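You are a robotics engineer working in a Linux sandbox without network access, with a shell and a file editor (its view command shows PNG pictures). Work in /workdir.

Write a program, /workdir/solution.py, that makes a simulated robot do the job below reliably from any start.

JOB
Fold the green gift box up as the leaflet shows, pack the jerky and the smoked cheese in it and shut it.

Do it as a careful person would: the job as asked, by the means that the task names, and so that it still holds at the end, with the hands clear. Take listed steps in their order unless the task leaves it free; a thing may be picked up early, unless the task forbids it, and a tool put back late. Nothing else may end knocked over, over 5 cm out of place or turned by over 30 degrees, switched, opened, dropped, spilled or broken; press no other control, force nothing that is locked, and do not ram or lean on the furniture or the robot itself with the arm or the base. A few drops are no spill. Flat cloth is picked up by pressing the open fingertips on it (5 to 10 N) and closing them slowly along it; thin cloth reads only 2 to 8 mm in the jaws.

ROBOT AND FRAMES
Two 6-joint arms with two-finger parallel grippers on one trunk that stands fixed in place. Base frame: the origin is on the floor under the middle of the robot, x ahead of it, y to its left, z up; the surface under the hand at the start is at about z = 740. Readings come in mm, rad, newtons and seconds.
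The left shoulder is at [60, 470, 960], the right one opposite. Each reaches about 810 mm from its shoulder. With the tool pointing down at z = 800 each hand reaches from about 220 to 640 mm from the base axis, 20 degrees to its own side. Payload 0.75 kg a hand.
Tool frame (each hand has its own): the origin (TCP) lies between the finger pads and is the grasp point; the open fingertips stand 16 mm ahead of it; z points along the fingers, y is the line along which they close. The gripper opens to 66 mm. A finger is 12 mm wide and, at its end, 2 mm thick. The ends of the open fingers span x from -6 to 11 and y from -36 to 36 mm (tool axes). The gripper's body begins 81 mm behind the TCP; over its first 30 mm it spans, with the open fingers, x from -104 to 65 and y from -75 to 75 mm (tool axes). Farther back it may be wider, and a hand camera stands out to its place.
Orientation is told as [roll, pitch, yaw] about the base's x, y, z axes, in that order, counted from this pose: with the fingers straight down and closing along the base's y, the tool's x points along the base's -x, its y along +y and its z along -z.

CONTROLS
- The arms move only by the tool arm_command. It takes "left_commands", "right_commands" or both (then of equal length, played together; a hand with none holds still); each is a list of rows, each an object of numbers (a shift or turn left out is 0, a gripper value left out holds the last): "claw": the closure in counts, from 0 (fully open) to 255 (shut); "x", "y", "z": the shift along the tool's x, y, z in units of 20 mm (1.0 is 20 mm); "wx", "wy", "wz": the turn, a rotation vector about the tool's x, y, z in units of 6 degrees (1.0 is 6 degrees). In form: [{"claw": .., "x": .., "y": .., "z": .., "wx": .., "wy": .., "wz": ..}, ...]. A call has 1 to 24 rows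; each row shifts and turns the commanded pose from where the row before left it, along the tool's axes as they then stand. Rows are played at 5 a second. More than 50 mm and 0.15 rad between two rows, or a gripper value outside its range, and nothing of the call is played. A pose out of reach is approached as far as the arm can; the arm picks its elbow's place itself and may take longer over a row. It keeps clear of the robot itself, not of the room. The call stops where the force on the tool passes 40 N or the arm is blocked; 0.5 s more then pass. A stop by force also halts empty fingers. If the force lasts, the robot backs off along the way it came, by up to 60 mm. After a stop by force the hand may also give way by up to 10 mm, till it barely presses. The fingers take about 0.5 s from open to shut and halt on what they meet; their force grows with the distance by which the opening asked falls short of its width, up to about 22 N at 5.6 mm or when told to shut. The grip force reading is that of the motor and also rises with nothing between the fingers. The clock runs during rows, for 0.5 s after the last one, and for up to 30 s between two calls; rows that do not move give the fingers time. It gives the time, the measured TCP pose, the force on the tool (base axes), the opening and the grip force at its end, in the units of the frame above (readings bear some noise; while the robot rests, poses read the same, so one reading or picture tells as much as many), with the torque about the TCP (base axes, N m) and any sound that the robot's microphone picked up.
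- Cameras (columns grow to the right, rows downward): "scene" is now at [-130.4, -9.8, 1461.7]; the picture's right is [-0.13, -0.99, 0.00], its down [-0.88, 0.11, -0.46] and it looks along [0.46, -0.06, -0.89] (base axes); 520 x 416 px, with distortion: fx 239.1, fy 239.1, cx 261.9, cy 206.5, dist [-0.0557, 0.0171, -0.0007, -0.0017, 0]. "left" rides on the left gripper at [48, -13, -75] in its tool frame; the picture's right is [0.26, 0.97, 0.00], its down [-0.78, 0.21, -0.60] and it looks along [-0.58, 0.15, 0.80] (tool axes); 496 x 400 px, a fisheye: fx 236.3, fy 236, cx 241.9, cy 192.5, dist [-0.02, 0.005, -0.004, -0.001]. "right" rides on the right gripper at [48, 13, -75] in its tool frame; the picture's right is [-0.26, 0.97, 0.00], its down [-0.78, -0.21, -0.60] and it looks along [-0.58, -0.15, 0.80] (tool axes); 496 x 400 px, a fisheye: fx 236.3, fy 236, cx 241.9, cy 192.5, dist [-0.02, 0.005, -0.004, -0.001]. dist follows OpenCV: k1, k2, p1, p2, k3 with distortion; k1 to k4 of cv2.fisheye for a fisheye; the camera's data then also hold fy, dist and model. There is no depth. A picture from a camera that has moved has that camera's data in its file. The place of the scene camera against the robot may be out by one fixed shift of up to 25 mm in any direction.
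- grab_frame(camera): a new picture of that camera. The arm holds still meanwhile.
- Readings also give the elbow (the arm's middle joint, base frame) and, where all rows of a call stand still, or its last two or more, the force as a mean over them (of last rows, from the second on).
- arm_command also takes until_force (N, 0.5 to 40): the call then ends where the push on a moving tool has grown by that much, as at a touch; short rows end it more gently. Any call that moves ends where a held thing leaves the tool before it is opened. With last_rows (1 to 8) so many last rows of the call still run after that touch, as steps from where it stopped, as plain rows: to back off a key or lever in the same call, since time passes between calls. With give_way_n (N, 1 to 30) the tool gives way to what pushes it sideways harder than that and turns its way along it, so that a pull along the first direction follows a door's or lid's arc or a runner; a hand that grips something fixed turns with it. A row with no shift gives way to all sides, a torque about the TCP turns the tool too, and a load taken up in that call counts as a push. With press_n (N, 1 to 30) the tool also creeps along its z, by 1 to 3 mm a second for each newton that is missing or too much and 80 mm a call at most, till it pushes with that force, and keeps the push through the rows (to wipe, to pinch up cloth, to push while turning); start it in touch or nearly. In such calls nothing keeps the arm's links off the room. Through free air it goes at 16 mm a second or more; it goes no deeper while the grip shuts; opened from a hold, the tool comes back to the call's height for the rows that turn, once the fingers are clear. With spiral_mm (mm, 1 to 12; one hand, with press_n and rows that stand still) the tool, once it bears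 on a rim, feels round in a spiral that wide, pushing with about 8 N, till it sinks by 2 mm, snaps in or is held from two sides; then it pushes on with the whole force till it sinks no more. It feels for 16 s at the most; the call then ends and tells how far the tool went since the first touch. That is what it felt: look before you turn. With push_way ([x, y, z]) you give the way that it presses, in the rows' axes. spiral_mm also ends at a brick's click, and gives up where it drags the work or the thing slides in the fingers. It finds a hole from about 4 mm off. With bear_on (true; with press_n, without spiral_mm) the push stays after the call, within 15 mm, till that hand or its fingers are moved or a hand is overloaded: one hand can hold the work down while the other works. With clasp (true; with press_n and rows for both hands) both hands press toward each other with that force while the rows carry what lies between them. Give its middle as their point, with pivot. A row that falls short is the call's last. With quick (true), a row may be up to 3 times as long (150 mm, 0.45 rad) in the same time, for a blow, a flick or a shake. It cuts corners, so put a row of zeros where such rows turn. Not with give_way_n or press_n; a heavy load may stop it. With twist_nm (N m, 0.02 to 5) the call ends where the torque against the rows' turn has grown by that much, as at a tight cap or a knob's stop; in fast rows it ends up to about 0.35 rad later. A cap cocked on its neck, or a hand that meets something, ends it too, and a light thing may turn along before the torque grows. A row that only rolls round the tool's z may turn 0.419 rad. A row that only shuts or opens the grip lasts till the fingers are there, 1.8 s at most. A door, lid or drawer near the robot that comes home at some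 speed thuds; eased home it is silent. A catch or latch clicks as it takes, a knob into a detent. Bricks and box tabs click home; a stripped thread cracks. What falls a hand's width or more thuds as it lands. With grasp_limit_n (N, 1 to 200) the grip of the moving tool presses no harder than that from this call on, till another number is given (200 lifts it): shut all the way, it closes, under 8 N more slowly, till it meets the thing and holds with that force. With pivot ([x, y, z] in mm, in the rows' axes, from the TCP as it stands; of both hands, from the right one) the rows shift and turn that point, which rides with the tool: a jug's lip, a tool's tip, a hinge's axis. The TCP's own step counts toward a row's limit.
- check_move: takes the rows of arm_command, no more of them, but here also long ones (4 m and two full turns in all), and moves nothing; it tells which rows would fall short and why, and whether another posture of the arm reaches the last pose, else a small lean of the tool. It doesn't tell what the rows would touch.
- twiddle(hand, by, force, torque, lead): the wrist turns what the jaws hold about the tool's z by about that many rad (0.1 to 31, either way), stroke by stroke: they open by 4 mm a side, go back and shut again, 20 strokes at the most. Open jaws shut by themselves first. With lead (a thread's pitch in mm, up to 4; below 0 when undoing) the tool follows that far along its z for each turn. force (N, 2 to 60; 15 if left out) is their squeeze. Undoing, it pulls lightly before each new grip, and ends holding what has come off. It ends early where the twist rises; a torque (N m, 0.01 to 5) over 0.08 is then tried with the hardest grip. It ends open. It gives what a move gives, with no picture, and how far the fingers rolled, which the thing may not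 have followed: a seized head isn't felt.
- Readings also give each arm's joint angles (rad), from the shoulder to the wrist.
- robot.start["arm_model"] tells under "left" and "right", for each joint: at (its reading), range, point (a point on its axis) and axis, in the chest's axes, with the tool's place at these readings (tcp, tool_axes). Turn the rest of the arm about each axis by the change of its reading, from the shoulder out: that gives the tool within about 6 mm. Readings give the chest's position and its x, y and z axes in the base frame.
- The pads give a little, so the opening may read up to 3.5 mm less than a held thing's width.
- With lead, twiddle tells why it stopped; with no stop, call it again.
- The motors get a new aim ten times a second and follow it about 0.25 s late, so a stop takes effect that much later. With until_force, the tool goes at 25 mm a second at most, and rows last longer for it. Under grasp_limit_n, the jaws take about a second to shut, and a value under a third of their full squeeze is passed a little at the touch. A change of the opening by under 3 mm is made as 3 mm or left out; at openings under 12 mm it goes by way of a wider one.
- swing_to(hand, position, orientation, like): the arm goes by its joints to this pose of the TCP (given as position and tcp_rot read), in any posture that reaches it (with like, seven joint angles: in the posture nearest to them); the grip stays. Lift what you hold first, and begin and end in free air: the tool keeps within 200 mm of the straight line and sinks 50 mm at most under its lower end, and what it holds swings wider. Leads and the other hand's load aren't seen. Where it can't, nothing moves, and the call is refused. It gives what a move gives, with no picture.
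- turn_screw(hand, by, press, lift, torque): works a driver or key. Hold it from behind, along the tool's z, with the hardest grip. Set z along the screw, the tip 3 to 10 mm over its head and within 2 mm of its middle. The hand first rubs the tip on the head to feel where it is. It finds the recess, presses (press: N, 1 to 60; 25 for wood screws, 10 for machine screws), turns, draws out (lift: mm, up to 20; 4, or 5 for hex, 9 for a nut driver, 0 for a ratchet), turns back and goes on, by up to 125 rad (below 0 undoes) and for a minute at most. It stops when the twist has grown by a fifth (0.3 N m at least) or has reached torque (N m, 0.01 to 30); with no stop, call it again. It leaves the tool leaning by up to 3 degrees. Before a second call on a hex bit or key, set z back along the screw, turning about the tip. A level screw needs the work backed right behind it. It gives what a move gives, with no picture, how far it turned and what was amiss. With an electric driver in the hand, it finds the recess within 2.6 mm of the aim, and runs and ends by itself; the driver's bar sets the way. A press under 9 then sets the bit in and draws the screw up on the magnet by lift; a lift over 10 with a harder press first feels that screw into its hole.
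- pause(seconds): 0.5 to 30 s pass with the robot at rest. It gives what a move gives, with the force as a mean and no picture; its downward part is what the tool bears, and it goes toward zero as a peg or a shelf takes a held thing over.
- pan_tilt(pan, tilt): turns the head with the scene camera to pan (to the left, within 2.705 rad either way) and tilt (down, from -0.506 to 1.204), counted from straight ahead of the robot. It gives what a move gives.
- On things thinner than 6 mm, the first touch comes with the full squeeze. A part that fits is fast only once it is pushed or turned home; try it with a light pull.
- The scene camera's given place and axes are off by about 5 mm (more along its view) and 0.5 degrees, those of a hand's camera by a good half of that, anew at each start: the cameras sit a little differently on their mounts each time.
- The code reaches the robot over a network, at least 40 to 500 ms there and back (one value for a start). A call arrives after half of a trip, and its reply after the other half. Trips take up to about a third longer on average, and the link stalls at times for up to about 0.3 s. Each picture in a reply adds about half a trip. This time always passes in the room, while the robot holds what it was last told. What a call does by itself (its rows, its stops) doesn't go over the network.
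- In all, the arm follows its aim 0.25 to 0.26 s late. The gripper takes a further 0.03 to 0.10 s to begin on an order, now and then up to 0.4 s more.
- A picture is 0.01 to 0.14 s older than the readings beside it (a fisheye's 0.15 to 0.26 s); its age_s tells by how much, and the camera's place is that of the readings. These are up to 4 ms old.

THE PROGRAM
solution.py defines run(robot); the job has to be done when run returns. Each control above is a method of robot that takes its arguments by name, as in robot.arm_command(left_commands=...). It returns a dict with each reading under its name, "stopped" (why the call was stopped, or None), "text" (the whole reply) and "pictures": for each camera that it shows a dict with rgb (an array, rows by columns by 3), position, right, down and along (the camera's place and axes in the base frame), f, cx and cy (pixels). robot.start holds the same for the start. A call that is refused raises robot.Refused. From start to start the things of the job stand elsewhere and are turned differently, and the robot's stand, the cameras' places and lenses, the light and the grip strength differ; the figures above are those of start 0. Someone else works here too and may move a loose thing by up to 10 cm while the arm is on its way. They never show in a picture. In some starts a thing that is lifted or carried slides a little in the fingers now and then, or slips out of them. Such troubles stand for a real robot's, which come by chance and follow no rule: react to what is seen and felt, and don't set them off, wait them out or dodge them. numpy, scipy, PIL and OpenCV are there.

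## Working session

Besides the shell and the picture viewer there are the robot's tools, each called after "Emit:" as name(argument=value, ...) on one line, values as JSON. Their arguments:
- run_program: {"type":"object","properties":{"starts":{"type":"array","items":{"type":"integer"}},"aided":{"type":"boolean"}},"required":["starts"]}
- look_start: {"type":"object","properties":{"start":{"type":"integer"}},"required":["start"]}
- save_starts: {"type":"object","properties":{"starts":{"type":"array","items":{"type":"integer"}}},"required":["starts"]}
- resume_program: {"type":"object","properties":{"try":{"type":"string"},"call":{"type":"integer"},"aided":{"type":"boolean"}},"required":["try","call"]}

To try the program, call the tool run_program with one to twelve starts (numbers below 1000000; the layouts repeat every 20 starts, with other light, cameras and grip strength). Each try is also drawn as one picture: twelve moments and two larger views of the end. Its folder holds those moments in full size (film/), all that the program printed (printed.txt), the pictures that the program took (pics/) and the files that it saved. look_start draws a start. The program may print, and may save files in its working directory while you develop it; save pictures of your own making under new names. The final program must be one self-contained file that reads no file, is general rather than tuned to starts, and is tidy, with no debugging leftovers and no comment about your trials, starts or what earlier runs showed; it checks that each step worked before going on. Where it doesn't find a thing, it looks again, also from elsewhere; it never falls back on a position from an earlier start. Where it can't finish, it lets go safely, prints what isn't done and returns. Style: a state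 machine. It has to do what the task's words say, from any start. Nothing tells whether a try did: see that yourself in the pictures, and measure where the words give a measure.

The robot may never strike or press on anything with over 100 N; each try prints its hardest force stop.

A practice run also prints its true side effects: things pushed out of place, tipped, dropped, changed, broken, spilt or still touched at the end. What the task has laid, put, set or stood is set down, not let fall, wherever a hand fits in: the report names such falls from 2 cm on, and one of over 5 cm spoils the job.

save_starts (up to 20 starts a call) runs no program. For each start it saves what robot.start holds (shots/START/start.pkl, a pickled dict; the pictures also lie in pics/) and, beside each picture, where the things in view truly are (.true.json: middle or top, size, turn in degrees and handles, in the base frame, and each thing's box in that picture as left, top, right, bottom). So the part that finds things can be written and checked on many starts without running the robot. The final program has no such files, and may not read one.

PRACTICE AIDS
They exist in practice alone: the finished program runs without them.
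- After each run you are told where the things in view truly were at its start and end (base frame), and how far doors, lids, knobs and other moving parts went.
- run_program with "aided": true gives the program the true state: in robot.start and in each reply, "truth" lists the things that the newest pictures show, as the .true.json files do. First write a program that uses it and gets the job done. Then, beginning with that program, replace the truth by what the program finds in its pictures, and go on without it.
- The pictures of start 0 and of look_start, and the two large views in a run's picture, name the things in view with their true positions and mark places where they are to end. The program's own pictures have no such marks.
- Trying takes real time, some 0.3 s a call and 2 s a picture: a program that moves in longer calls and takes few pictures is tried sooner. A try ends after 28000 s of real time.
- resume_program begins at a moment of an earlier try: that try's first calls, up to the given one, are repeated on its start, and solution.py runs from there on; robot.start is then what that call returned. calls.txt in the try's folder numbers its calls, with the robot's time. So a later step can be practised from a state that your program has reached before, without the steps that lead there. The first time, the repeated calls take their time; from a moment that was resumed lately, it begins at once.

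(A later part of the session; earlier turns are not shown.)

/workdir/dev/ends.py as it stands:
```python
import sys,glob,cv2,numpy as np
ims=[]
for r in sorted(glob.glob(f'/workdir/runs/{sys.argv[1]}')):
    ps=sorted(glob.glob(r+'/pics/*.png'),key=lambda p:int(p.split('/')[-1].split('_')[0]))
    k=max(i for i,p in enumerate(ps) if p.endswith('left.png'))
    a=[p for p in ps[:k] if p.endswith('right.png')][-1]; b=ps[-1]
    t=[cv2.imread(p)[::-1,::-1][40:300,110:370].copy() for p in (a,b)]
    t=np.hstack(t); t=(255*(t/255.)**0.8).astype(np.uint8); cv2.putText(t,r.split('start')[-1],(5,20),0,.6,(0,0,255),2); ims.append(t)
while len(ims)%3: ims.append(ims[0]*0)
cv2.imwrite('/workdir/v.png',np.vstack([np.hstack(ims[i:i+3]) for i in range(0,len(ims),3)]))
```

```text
truly, parts that move: green gift box back wall turns from 90 (shut) to 0 (open) degrees: -0 at the start, -1.8 to 90.5 on the way, 87.6 at the end; green gift box left back ear turns from 90 (shut) to 0 (open) degrees: 0 at the start, -71.6 to 161.6 on the way, 89.5 at the end; green gift box lid turns from 90 (shut) to 0 (open) degrees: 0 at the start, -5.4 to 92.8 on the way, 92.8 at the end; green gift box left side turns from 90 (shut) to 0 (open) degrees: -0 at the start, -0 to 158.9 on the way, 89.3 at the end; green gift box left lid wing turns from 90 (shut) to 0 (open) degrees: 0 at the start, 0 to 150.3 on the way, 88 at the end; green gift box right back ear turns from 90 (shut) to 0 (open) degrees: 0 at the start, -67.7 to 159.9 on the way, 89.5 at the end; green gift box right lid wing turns from 90 (shut) to 0 (open) degrees: 0 at the start, 0 to 149.8 on the way, 88 at the end; green gift box right side turns from 90 (shut) to 0 (open) degrees: -0 at the start, -0 to 157.8 on the way, 89.3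 at the end
pack: the move was stopped: stopped in row 13 (right hand): the held thing left the tool; the commanded pose is now the measured one
The box is folded, packed and shut.

start 126: the program ran to its end; ended at 1064 s after 584 calls; force stops 0; side effects: none; picture: runs/083_start126/film.png
truly, at the start (base frame, mm): green gift box middle [393.0, 84.0, 741.0], turned 1.0 degrees; jerky middle [466.0, -140.0, 750.0], turned 14.0 degrees; green gift box inside top [393.0, 85.0, 743.0], turned 1.0 degrees; smoked cheese middle [627.0, -161.0, 751.0], turned -142.0 degrees; green gift box left back ear middle [279.0, 190.0, 741.0], turned to 0.0 degrees (shut 90.0, open 0.0); green gift box left side middle [280.0, 82.0, 741.0], turned to -0.0 degrees (shut 90.0, open 0.0); green gift box back wall middle [392.0, 192.0, 741.0], turned to -0.0 degrees (shut 90.0, open 0.0); green gift box inner wall middle [395.0, -84.0, 741.0], turned to -0.0 degrees (shut 90.0, open 0.0); green gift box left lid wing middle [289.0, 297.0, 741.0], turned to 0.0 degrees (shut 90.0, open 0.0); green gift box lid middle [391.0, 295.0, 741.0], turned to 0.0 degrees (shut 90.0, open 0.0); green gift box left front ear middle [282.0, -25.0, 741.0], turned to -0.0 degrees (shut 90.0, open 0.0); green gift box wall top middle [395.0, -54.0, 741.0], turned to -0.0 degrees (shut 90.0, open 0.0); green gift box front wall middle [395.0, -25.0, 741.0], turned to -0.0 degrees (shut 90.0, open 0.0); green gift box right back ear middle [505.0, 192.0, 741.0], turned to 0.0 degrees (shut 90.0, open 0.0); green gift box right side middle [507.0, 85.0, 741.0], turned to -0.0 degrees (shut 90.0, open 0.0); breaker points middle [483.0, -413.0, 748.0], turned -90.0 degrees
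truly, at the end (base frame, mm): green gift box middle [365.0, -4.0, 741.0], turned 0.0 degrees; smoked cheese middle [394.0, 0.0, 754.0], turned -90.0 degrees; breaker points middle [483.0, -413.0, 748.0], turned -90.0 degrees; green gift box wall top middle [365.0, -83.0, 795.0], turned to 88.2 degrees (shut 90.0, open 0.0); green gift box front wall middle [365.0, -86.0, 768.0], turned to 89.5 degrees (shut 90.0, open 0.0); green gift box inner wall middle [365.0, -79.0, 769.0], turned to 91.1 degrees (shut 90.0, open 0.0); green gift box lid flap middle [365.0, -74.0, 772.0], turned to 87.2 degrees (shut 90.0, open 0.0); condenser middle [558.0, -413.0, 748.0], turned -90.0 degrees; breaker plate middle [509.0, -510.0, 749.0], turned -90.0 degrees; green gift box lid middle [365.0, 3.0, 794.0], turned to 92.5 degrees (shut 90.0, open 0.0); green gift box left side middle [278.0, -4.0, 768.0], turned to 89.3 degrees (shut 90.0, open 0.0); green gift box left lid wing middle [282.0, 0.0, 774.0], turned to 88.0 degrees (shut 90.0, open 0.0); green gift box right lid wing middle [447.0, -1.0, 774.0], turned to 88.6 degrees (shut 90.0, open 0.0); green gift box right side middle [452.0, -4.0, 768.0], turned to 89.3 degrees (shut 90.0, open 0.0); green gift box left back ear middle [308.0, 75.0, 768.0], turned to 89.5 degrees (shut 90.0, open 0.0); green gift box back wall middle [365.0, 79.0, 768.0], turned to 87.6 degrees (shut 90.0, open 0.0)
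truly, parts that move: green gift box left back ear turns from 90 (shut) to 0 (open) degrees: 0 at the start, -68 to 158.1 on the way, 89.5 at the end; green gift box left side turns from 90 (shut) to 0 (open) degrees: -0 at the start, -0 to 157.8 on the way, 89.3 at the end; green gift box back wall turns from 90 (shut) to 0 (open) degrees: -0 at the start, -1.8 to 90.5 on the way, 87.6 at the end; green gift box inner wall turns from 90 (shut) to 0 (open) degrees: -0 at the start, -0 to 126.2 on the way, 91.1 at the end; green gift box left lid wing turns from 90 (shut) to 0 (open) degrees: 0 at the start, 0 to 149.6 on the way, 88 at the end; green gift box lid turns from 90 (shut) to 0 (open) degrees: 0 at the start, -6.6 to 92.5 on the way, 92.5 at the end; green gift box left front ear turns from 90 (shut) to 0 (open) degrees: -0 at the start, -68 to 148.5 on the way, 89.6 at the end; green gift box wall top turns from 90 (shut) to 0 (open) degrees: -0 at the start, -0.8 to 89.4 on the way, 88.2 at the end
The box is folded, packed and shut.

start 127: the program ran to its end; ended at 1170 s after 606 calls; force stops 0; side effects: none; picture: runs/083_start127/film.png
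truly, at the start (base frame, mm): green gift box middle [329.0, 76.0, 741.0], turned 6.0 degrees; jerky middle [423.0, -313.0, 750.0], turned -79.0 degrees; green gift box inside top [329.0, 77.0, 743.0], turned 6.0 degrees; smoked cheese middle [565.0, -160.0, 751.0], turned -154.0 degrees; green gift box back wall middle [318.0, 183.0, 741.0], turned to -0.0 degrees (shut 90.0, open 0.0); green gift box right side middle [442.0, 87.0, 741.0], turned to -0.0 degrees (shut 90.0, open 0.0); green gift box inner wall middle [347.0, -91.0, 741.0], turned to -0.0 degrees (shut 90.0, open 0.0); gift box leaflet middle [580.0, 171.0, 873.0], turned -86.0 degrees; green gift box right back ear middle [431.0, 194.0, 741.0], turned to 0.0 degrees (shut 90.0, open 0.0); green gift box left side middle [217.0, 64.0, 741.0], turned to -0.0 degrees (shut 90.0, open 0.0); green gift box front wall middle [341.0, -32.0, 741.0], turned to -0.0 degrees (shut 90.0, open 0.0); green gift box wall top middle [344.0, -62.0, 741.0], turned to -0.0 degrees (shut 90.0, open 0.0); green gift box left back ear middle [206.0, 171.0, 741.0], turned to 0.0 degrees (shut 90.0, open 0.0); green gift box right front ear middle [453.0, -20.0, 741.0], turned to -0.0 degrees (shut 90.0, open 0.0); green gift box lid middle [307.0, 286.0, 741.0], turned to 0.0 degrees (shut 90.0, open 0.0); green gift box left front ear middle [228.0, -43.0, 741.0], turned to -0.0 degrees (shut 90.0, open 0.0)
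truly, at the end (base frame, mm): green gift box middle [333.0, -10.0, 741.0], turned 0.0 degrees; smoked cheese middle [364.0, -5.0, 754.0], turned -90.0 degrees; breaker points middle [333.0, -513.0, 748.0], turned -90.0 degrees; green gift box wall top middle [333.0, -89.0, 795.0], turned to 88.7 degrees (shut 90.0, open 0.0); condenser middle [408.0, -513.0, 748.0], turned -90.0 degrees; green gift box front wall middle [333.0, -92.0, 768.0], turned to 89.5 degrees (shut 90.0, open 0.0); green gift box inner wall middle [333.0, -85.0, 769.0], turned to 90.6 degrees (shut 90.0, open 0.0); green gift box lid flap middle [333.0, -80.0, 770.0], turned to 86.8 degrees (shut 90.0, open 0.0); breaker plate middle [359.0, -610.0, 749.0], turned -90.0 degrees; green gift box lid middle [333.0, -3.0, 793.0], turned to 93.1 degrees (shut 90.0, open 0.0); green gift box left side middle [246.0, -10.0, 768.0], turned to 89.4 degrees (shut 90.0, open 0.0); green gift box left lid wing middle [250.0, -6.0, 773.0], turned to 88.0 degrees (shut 90.0, open 0.0); green gift box right lid wing middle [415.0, -6.0, 773.0], turned to 89.2 degrees (shut 90.0, open 0.0); green gift box right side middle [420.0, -10.0, 768.0], turned to 89.4 degrees (shut 90.0, open 0.0); green gift box back wall middle [333.0, 72.0, 768.0], turned to 87.9 degrees (shut 90.0, open 0.0); green gift box left back ear middle [275.0, 68.0, 768.0], turned to 89.7 degrees (shut 90.0, open 0.0)
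truly, parts that move: green gift box back wall turns from 90 (shut) to 0 (open) degrees: -0 at the start, -1.7 to 90.5 on the way, 87.9 at the end; green gift box right side turns from 90 (shut) to 0 (open) degrees: -0 at the start, -0 to 157.7 on the way, 89.4 at the end; green gift box inner wall turns from 90 (shut) to 0 (open) degrees: -0 at the start, -0 to 124.1 on the way, 90.6 at the end; green gift box right back ear turns from 90 (shut) to 0 (open) degrees: 0 at the start, -67.5 to 159.1 on the way, 89.7 at the end; green gift box left side turns from 90 (shut) to 0 (open) degrees: -0 at the start, -0 to 149.3 on the way, 89.4 at the end; green gift box front wall turns from 90 (shut) to 0 (open) degrees: -0 at the start, -5.8 to 90.6 on the way, 89.5 at the end; green gift box wall top turns from 90 (shut) to 0 (open) degrees: -0 at the start, -2.2 to 89.9 on the way, 88.7 at the end; green gift box left back ear turns from 90 (shut) to 0 (open) degrees: 0 at the start, -37.7 to 161.1 on the way, 89.7 at the end
pack: the move was stopped: stopped in row 6 (right hand): the held thing left the tool; the commanded pose is now the measured one
The box is folded, packed and shut.

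start 128: the program ran to its end; ended at 1102 s after 620 calls; force stops 0; side effects: none; picture: runs/083_start128/film.png
truly, at the start (base frame, mm): green gift box middle [442.0, -16.0, 741.0], turned 12.0 degrees; jerky middle [332.0, -260.0, 750.0], turned 179.0 degrees; green gift box inside top [442.0, -14.0, 743.0], turned 12.0 degrees; smoked cheese middle [609.0, -286.0, 751.0], turned -98.0 degrees; green gift box left back ear middle [309.0, 65.0, 741.0], turned to 0.0 degrees (shut 90.0, open 0.0); green gift box back wall middle [419.0, 90.0, 741.0], turned to -0.0 degrees (shut 90.0, open 0.0); green gift box left lid wing middle [296.0, 172.0, 741.0], turned to 0.0 degrees (shut 90.0, open 0.0); green gift box left side middle [332.0, -40.0, 741.0], turned to -0.0 degrees (shut 90.0, open 0.0); green gift box lid middle [397.0, 191.0, 741.0], turned to 0.0 degrees (shut 90.0, open 0.0); green gift box right back ear middle [530.0, 114.0, 741.0], turned to 0.0 degrees (shut 90.0, open 0.0); green gift box right lid wing middle [496.0, 216.0, 741.0], turned to 0.0 degrees (shut 90.0, open 0.0); green gift box lid flap middle [376.0, 287.0, 741.0], turned to 0.0 degrees (shut 90.0, open 0.0); green gift box right side middle [553.0, 9.0, 741.0], turned to -0.0 degrees (shut 90.0, open 0.0); green gift box left front ear middle [355.0, -145.0, 741.0], turned to -0.0 degrees (shut 90.0, open 0.0); green gift box front wall middle [465.0, -121.0, 741.0], turned to -0.0 degrees (shut 90.0, open 0.0); green gift box wall top middle [472.0, -151.0, 741.0], turned to -0.0 degrees (shut 90.0, open 0.0)
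truly, at the end (base frame, mm): green gift box middle [358.0, -7.0, 741.0], turned -1.0 degrees; smoked cheese middle [390.0, -3.0, 754.0], turned -90.0 degrees; green gift box wall top middle [357.0, -85.0, 795.0], turned to 87.5 degrees (shut 90.0, open 0.0); green gift box front wall middle [357.0, -89.0, 768.0], turned to 89.5 degrees (shut 90.0, open 0.0); green gift box inner wall middle [357.0, -82.0, 769.0], turned to 91.7 degrees (shut 90.0, open 0.0); green gift box lid flap middle [357.0, -77.0, 771.0], turned to 87.1 degrees (shut 90.0, open 0.0); breaker points middle [433.0, -513.0, 748.0], turned -90.0 degrees; condenser middle [508.0, -513.0, 748.0], turned -90.0 degrees; green gift box lid middle [358.0, 0.0, 794.0], turned to 92.7 degrees (shut 90.0, open 0.0); green gift box left side middle [271.0, -6.0, 768.0], turned to 89.3 degrees (shut 90.0, open 0.0); green gift box left lid wing middle [275.0, -2.0, 774.0], turned to 88.0 degrees (shut 90.0, open 0.0); green gift box right lid wing middle [440.0, -4.0, 774.0], turned to 88.8 degrees (shut 90.0, open 0.0); green gift box right side middle [445.0, -8.0, 768.0], turned to 89.3 degrees (shut 90.0, open 0.0); breaker plate middle [459.0, -610.0, 749.0], turned -90.0 degrees; green gift box back wall middle [359.0, 76.0, 768.0], turned to 87.7 degrees (shut 90.0, open 0.0); green gift box right back ear middle [416.0, 71.0, 768.0], turned to 89.5 degrees (shut 90.0, open 0.0)
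truly, parts that move: green gift box left back ear turns from 90 (shut) to 0 (open) degrees: 0 at the start, -41.8 to 163.1 on the way, 89.5 at the end; green gift box back wall turns from 90 (shut) to 0 (open) degrees: -0 at the start, -1.8 to 90.5 on the way, 87.7 at the end; green gift box left lid wing turns from 90 (shut) to 0 (open) degrees: 0 at the start, -0.3 to 146 on the way, 88 at the end; green gift box left side turns from 90 (shut) to 0 (open) degrees: -0 at the start, -0 to 150.3 on the way, 89.3 at the end; green gift box lid turns from 90 (shut) to 0 (open) degrees: 0 at the start, -18.2 to 92.7 on the way, 92.7 at the end; green gift box right back ear turns from 90 (shut) to 0 (open) degrees: 0 at the start, -69.2 to 159.7 on the way, 89.5 at the end; green gift box right lid wing turns from 90 (shut) to 0 (open) degrees: 0 at the start, 0 to 153.1 on the way, 88.8 at the end; green gift box lid flap turns from 90 (shut) to 0 (open) degrees: 0 at the start, -40.6 to 126.2 on the way, 87.1 at the end
The box is folded, packed and shut.

start 131: the program ran to its end; ended at 931 s after 542 calls; force stops 0; side effects: none; picture: runs/083_start131/film.png
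truly, at the start (base frame, mm): green gift box middle [418.0, 87.0, 741.0], turned -4.0 degrees; jerky middle [390.0, -183.0, 750.0], turned 19.0 degrees; green gift box inside top [418.0, 89.0, 743.0], turned -4.0 degrees; smoked cheese middle [534.0, -140.0, 751.0], turned 24.0 degrees; green gift box left side middle [305.0, 96.0, 741.0], turned to -0.0 degrees (shut 90.0, open 0.0); green gift box left back ear middle [314.0, 203.0, 741.0], turned to 0.0 degrees (shut 90.0, open 0.0); green gift box left front ear middle [297.0, -11.0, 741.0], turned to -0.0 degrees (shut 90.0, open 0.0); green gift box back wall middle [426.0, 195.0, 741.0], turned to -0.0 degrees (shut 90.0, open 0.0); green gift box front wall middle [410.0, -21.0, 741.0], turned to -0.0 degrees (shut 90.0, open 0.0); green gift box inner wall middle [405.0, -80.0, 741.0], turned to -0.0 degrees (shut 90.0, open 0.0); green gift box wall top middle [408.0, -51.0, 741.0], turned to -0.0 degrees (shut 90.0, open 0.0); green gift box right side middle [531.0, 79.0, 741.0], turned to -0.0 degrees (shut 90.0, open 0.0); green gift box left lid wing middle [332.0, 309.0, 741.0], turned to 0.0 degrees (shut 90.0, open 0.0); green gift box lid middle [434.0, 298.0, 741.0], turned to 0.0 degrees (shut 90.0, open 0.0); green gift box right back ear middle [539.0, 186.0, 741.0], turned to 0.0 degrees (shut 90.0, open 0.0); green gift box right front ear middle [523.0, -29.0, 741.0], turned to -0.0 degrees (shut 90.0, open 0.0)
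truly, at the end (base frame, mm): green gift box middle [355.0, -4.0, 741.0], turned -1.0 degrees; smoked cheese middle [381.0, -1.0, 754.0], turned 90.0 degrees; breaker points middle [433.0, -463.0, 748.0], turned -90.0 degrees; green gift box wall top middle [354.0, -82.0, 795.0], turned to 86.4 degrees (shut 90.0, open 0.0); green gift box front wall middle [354.0, -86.0, 768.0], turned to 89.5 degrees (shut 90.0, open 0.0); green gift box inner wall middle [354.0, -79.0, 769.0], turned to 92.8 degrees (shut 90.0, open 0.0); green gift box lid flap middle [354.0, -74.0, 771.0], turned to 86.8 degrees (shut 90.0, open 0.0); condenser middle [508.0, -463.0, 748.0], turned -90.0 degrees; breaker plate middle [459.0, -560.0, 749.0], turned -90.0 degrees; green gift box lid middle [355.0, 3.0, 794.0], turned to 93.0 degrees (shut 90.0, open 0.0); green gift box left side middle [268.0, -2.0, 768.0], turned to 89.4 degrees (shut 90.0, open 0.0); green gift box left lid wing middle [273.0, 2.0, 773.0], turned to 88.0 degrees (shut 90.0, open 0.0); green gift box right lid wing middle [438.0, -1.0, 773.0], turned to 88.9 degrees (shut 90.0, open 0.0); green gift box right side middle [442.0, -6.0, 768.0], turned to 89.4 degrees (shut 90.0, open 0.0); green gift box left back ear middle [299.0, 76.0, 768.0], turned to 89.5 degrees (shut 90.0, open 0.0); green gift box back wall middle [357.0, 79.0, 768.0], turned to 87.7 degrees (shut 90.0, open 0.0)
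truly, parts that move: green gift box left side turns from 90 (shut) to 0 (open) degrees: -0 at the start, -0 to 158.7 on the way, 89.4 at the end; green gift box left back ear turns from 90 (shut) to 0 (open) degrees: 0 at the start, -70.9 to 157.1 on the way, 89.5 at the end; green gift box left front ear turns from 90 (shut) to 0 (open) degrees: -0 at the start, -70.9 to 144.5 on the way, 89.6 at the end; green gift box back wall turns from 90 (shut) to 0 (open) degrees: -0 at the start, -1.8 to 90.5 on the way, 87.7 at the end; green gift box front wall turns from 90 (shut) to 0 (open) degrees: -0 at the start, -4.7 to 90.6 on the way, 89.5 at the end; green gift box inner wall turns from 90 (shut) to 0 (open) degrees: -0 at the start, -0.2 to 128.4 on the way, 92.8 at the end; green gift box wall top turns from 90 (shut) to 0 (open) degrees: -0 at the start, -2.5 to 89.5 on the way, 86.4 at the end; green gift box right side turns from 90 (shut) to 0 (open) degrees: -0 at the start, -0 to 156.5 on the way, 89.4 at the end
The box is folded, packed and shut.
```

```bash
cd /workdir && cmp solution.py dev/solution_B.py && echo same && wc solution.py && python3 dev/ends.py '083_*'; ls | head -50
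```

```text
same
 1930 11403 95161 solution.py
dev
fit004.pkl
m_left.png
m_scene_a.png
m_scene_b.png
mosaic.png
pics
runs
shots
solution.py
start0
v.png
```

View /workdir/v.png

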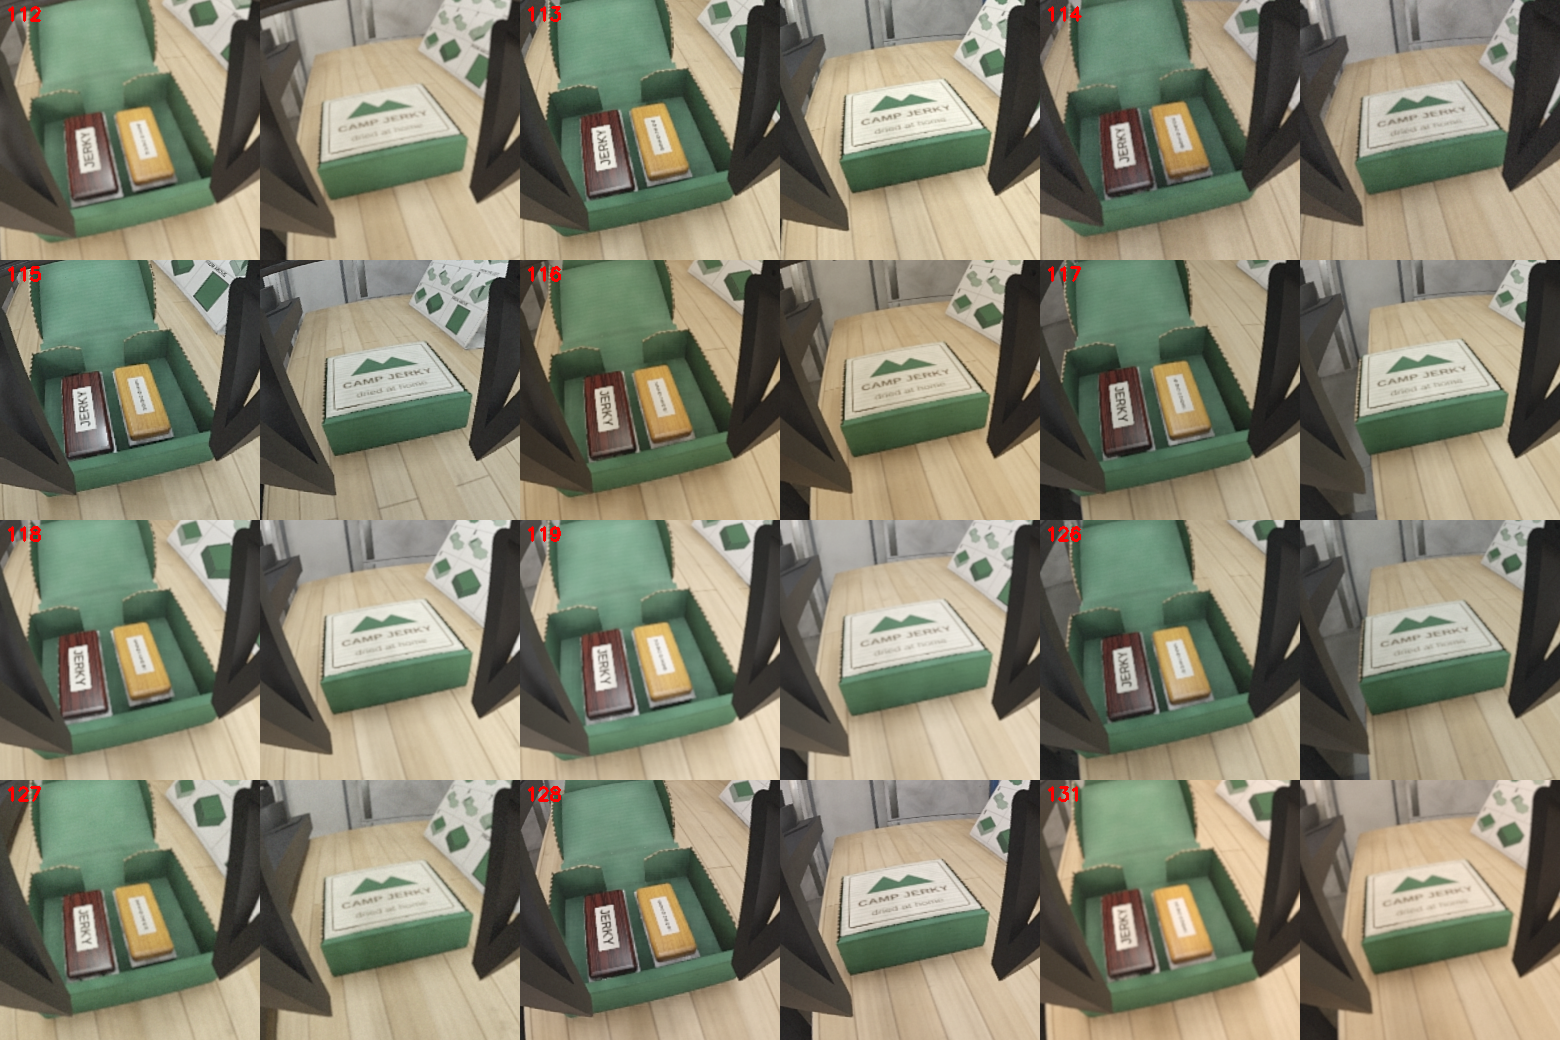

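```bash
cd /workdir && cat dev/ends.py; ls -d runs/083_* runs/082_*; for d in runs/083_*; do echo "== $d"; tail -4 $d/printed.txt; done; python3 -m py_compile solution.py && echo compiles; grep -n "open(\|np.load\|pickle\|imread\|imwrite\|truth" solution.py | head
```

```text
import sys,glob,cv2,numpy as np
ims=[]
for r in sorted(glob.glob(f'/workdir/runs/{sys.argv[1]}')):
    ps=sorted(glob.glob(r+'/pics/*.png'),key=lambda p:int(p.split('/')[-1].split('_')[0]))
    k=max(i for i,p in enumerate(ps) if p.endswith('left.png'))
    a=[p for p in ps[:k] if p.endswith('right.png')][-1]; b=ps[-1]
    t=[cv2.imread(p)[::-1,::-1][40:300,110:370].copy() for p in (a,b)]
    t=np.hstack(t); t=(255*(t/255.)**0.8).astype(np.uint8); cv2.putText(t,r.split('start')[-1],(5,20),0,.6,(0,0,255),2); ims.append(t)
while len(ims)%3: ims.append(ims[0]*0)
cv2.imwrite('/workdir/v.png',np.vstack([np.hstack(ims[i:i+3]) for i in range(0,len(ims),3)]))
runs/082_start100
runs/082_start101
runs/082_start102
runs/082_start103
runs/082_start104
runs/082_start105
runs/082_start106
runs/082_start107
runs/082_start108
runs/082_start109
runs/082_start110
runs/082_start111
runs/083_start112
runs/083_start113
runs/083_start114
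runs/083_start115
runs/083_start116
runs/083_start117
runs/083_start118
runs/083_start119
runs/083_start126
runs/083_start127
runs/083_start128
runs/083_start131
== runs/083_start112
make_room: the move was stopped: stopped in row 1 (right hand): the held thing left the tool; the commanded pose is now the measured one
The box is folded, packed and shut.
== runs/083_start113
pack: the move was stopped: stopped in row 3 (right hand): the held thing left the tool; the commanded pose is now the measured one
pack: the move was stopped: stopped in row 1 (right hand): the held thing left the tool; the commanded pose is now the measured one
The box is folded, packed and shut.
== runs/083_start114
The box is folded, packed and shut.
== runs/083_start115
The box is folded, packed and shut.
== runs/083_start116
The box is folded, packed and shut.
== runs/083_start117
The box is folded, packed and shut.
== runs/083_start118
The box is folded, packed and shut.
== runs/083_start119
pack: the move was stopped: stopped in row 13 (right hand): the held thing left the tool; the commanded pose is now the measured one
The box is folded, packed and shut.
== runs/083_start126
The box is folded, packed and shut.
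== runs/083_start127
pack: the move was stopped: stopped in row 6 (right hand): the held thing left the tool; the commanded pose is now the measured one
The box is folded, packed and shut.
== runs/083_start128
The box is folded, packed and shut.
== runs/083_start131
The box is folded, packed and shut.
compiles
814:    def open(self, arm, gap=OPEN):
964:        rig.open(arm, gap)
1110:        rig.open(left, 50)
1274:        rig.open(left, 30)
1362:        rig.open(right, 27)
1433:            rig.open(right, 40)
1456:        self.rig.open(self.right, 24)
1525:        rig.open(left, 24)
1558:        rig.open(left, 24)
1659:        rig.open(right, width + 9)
```

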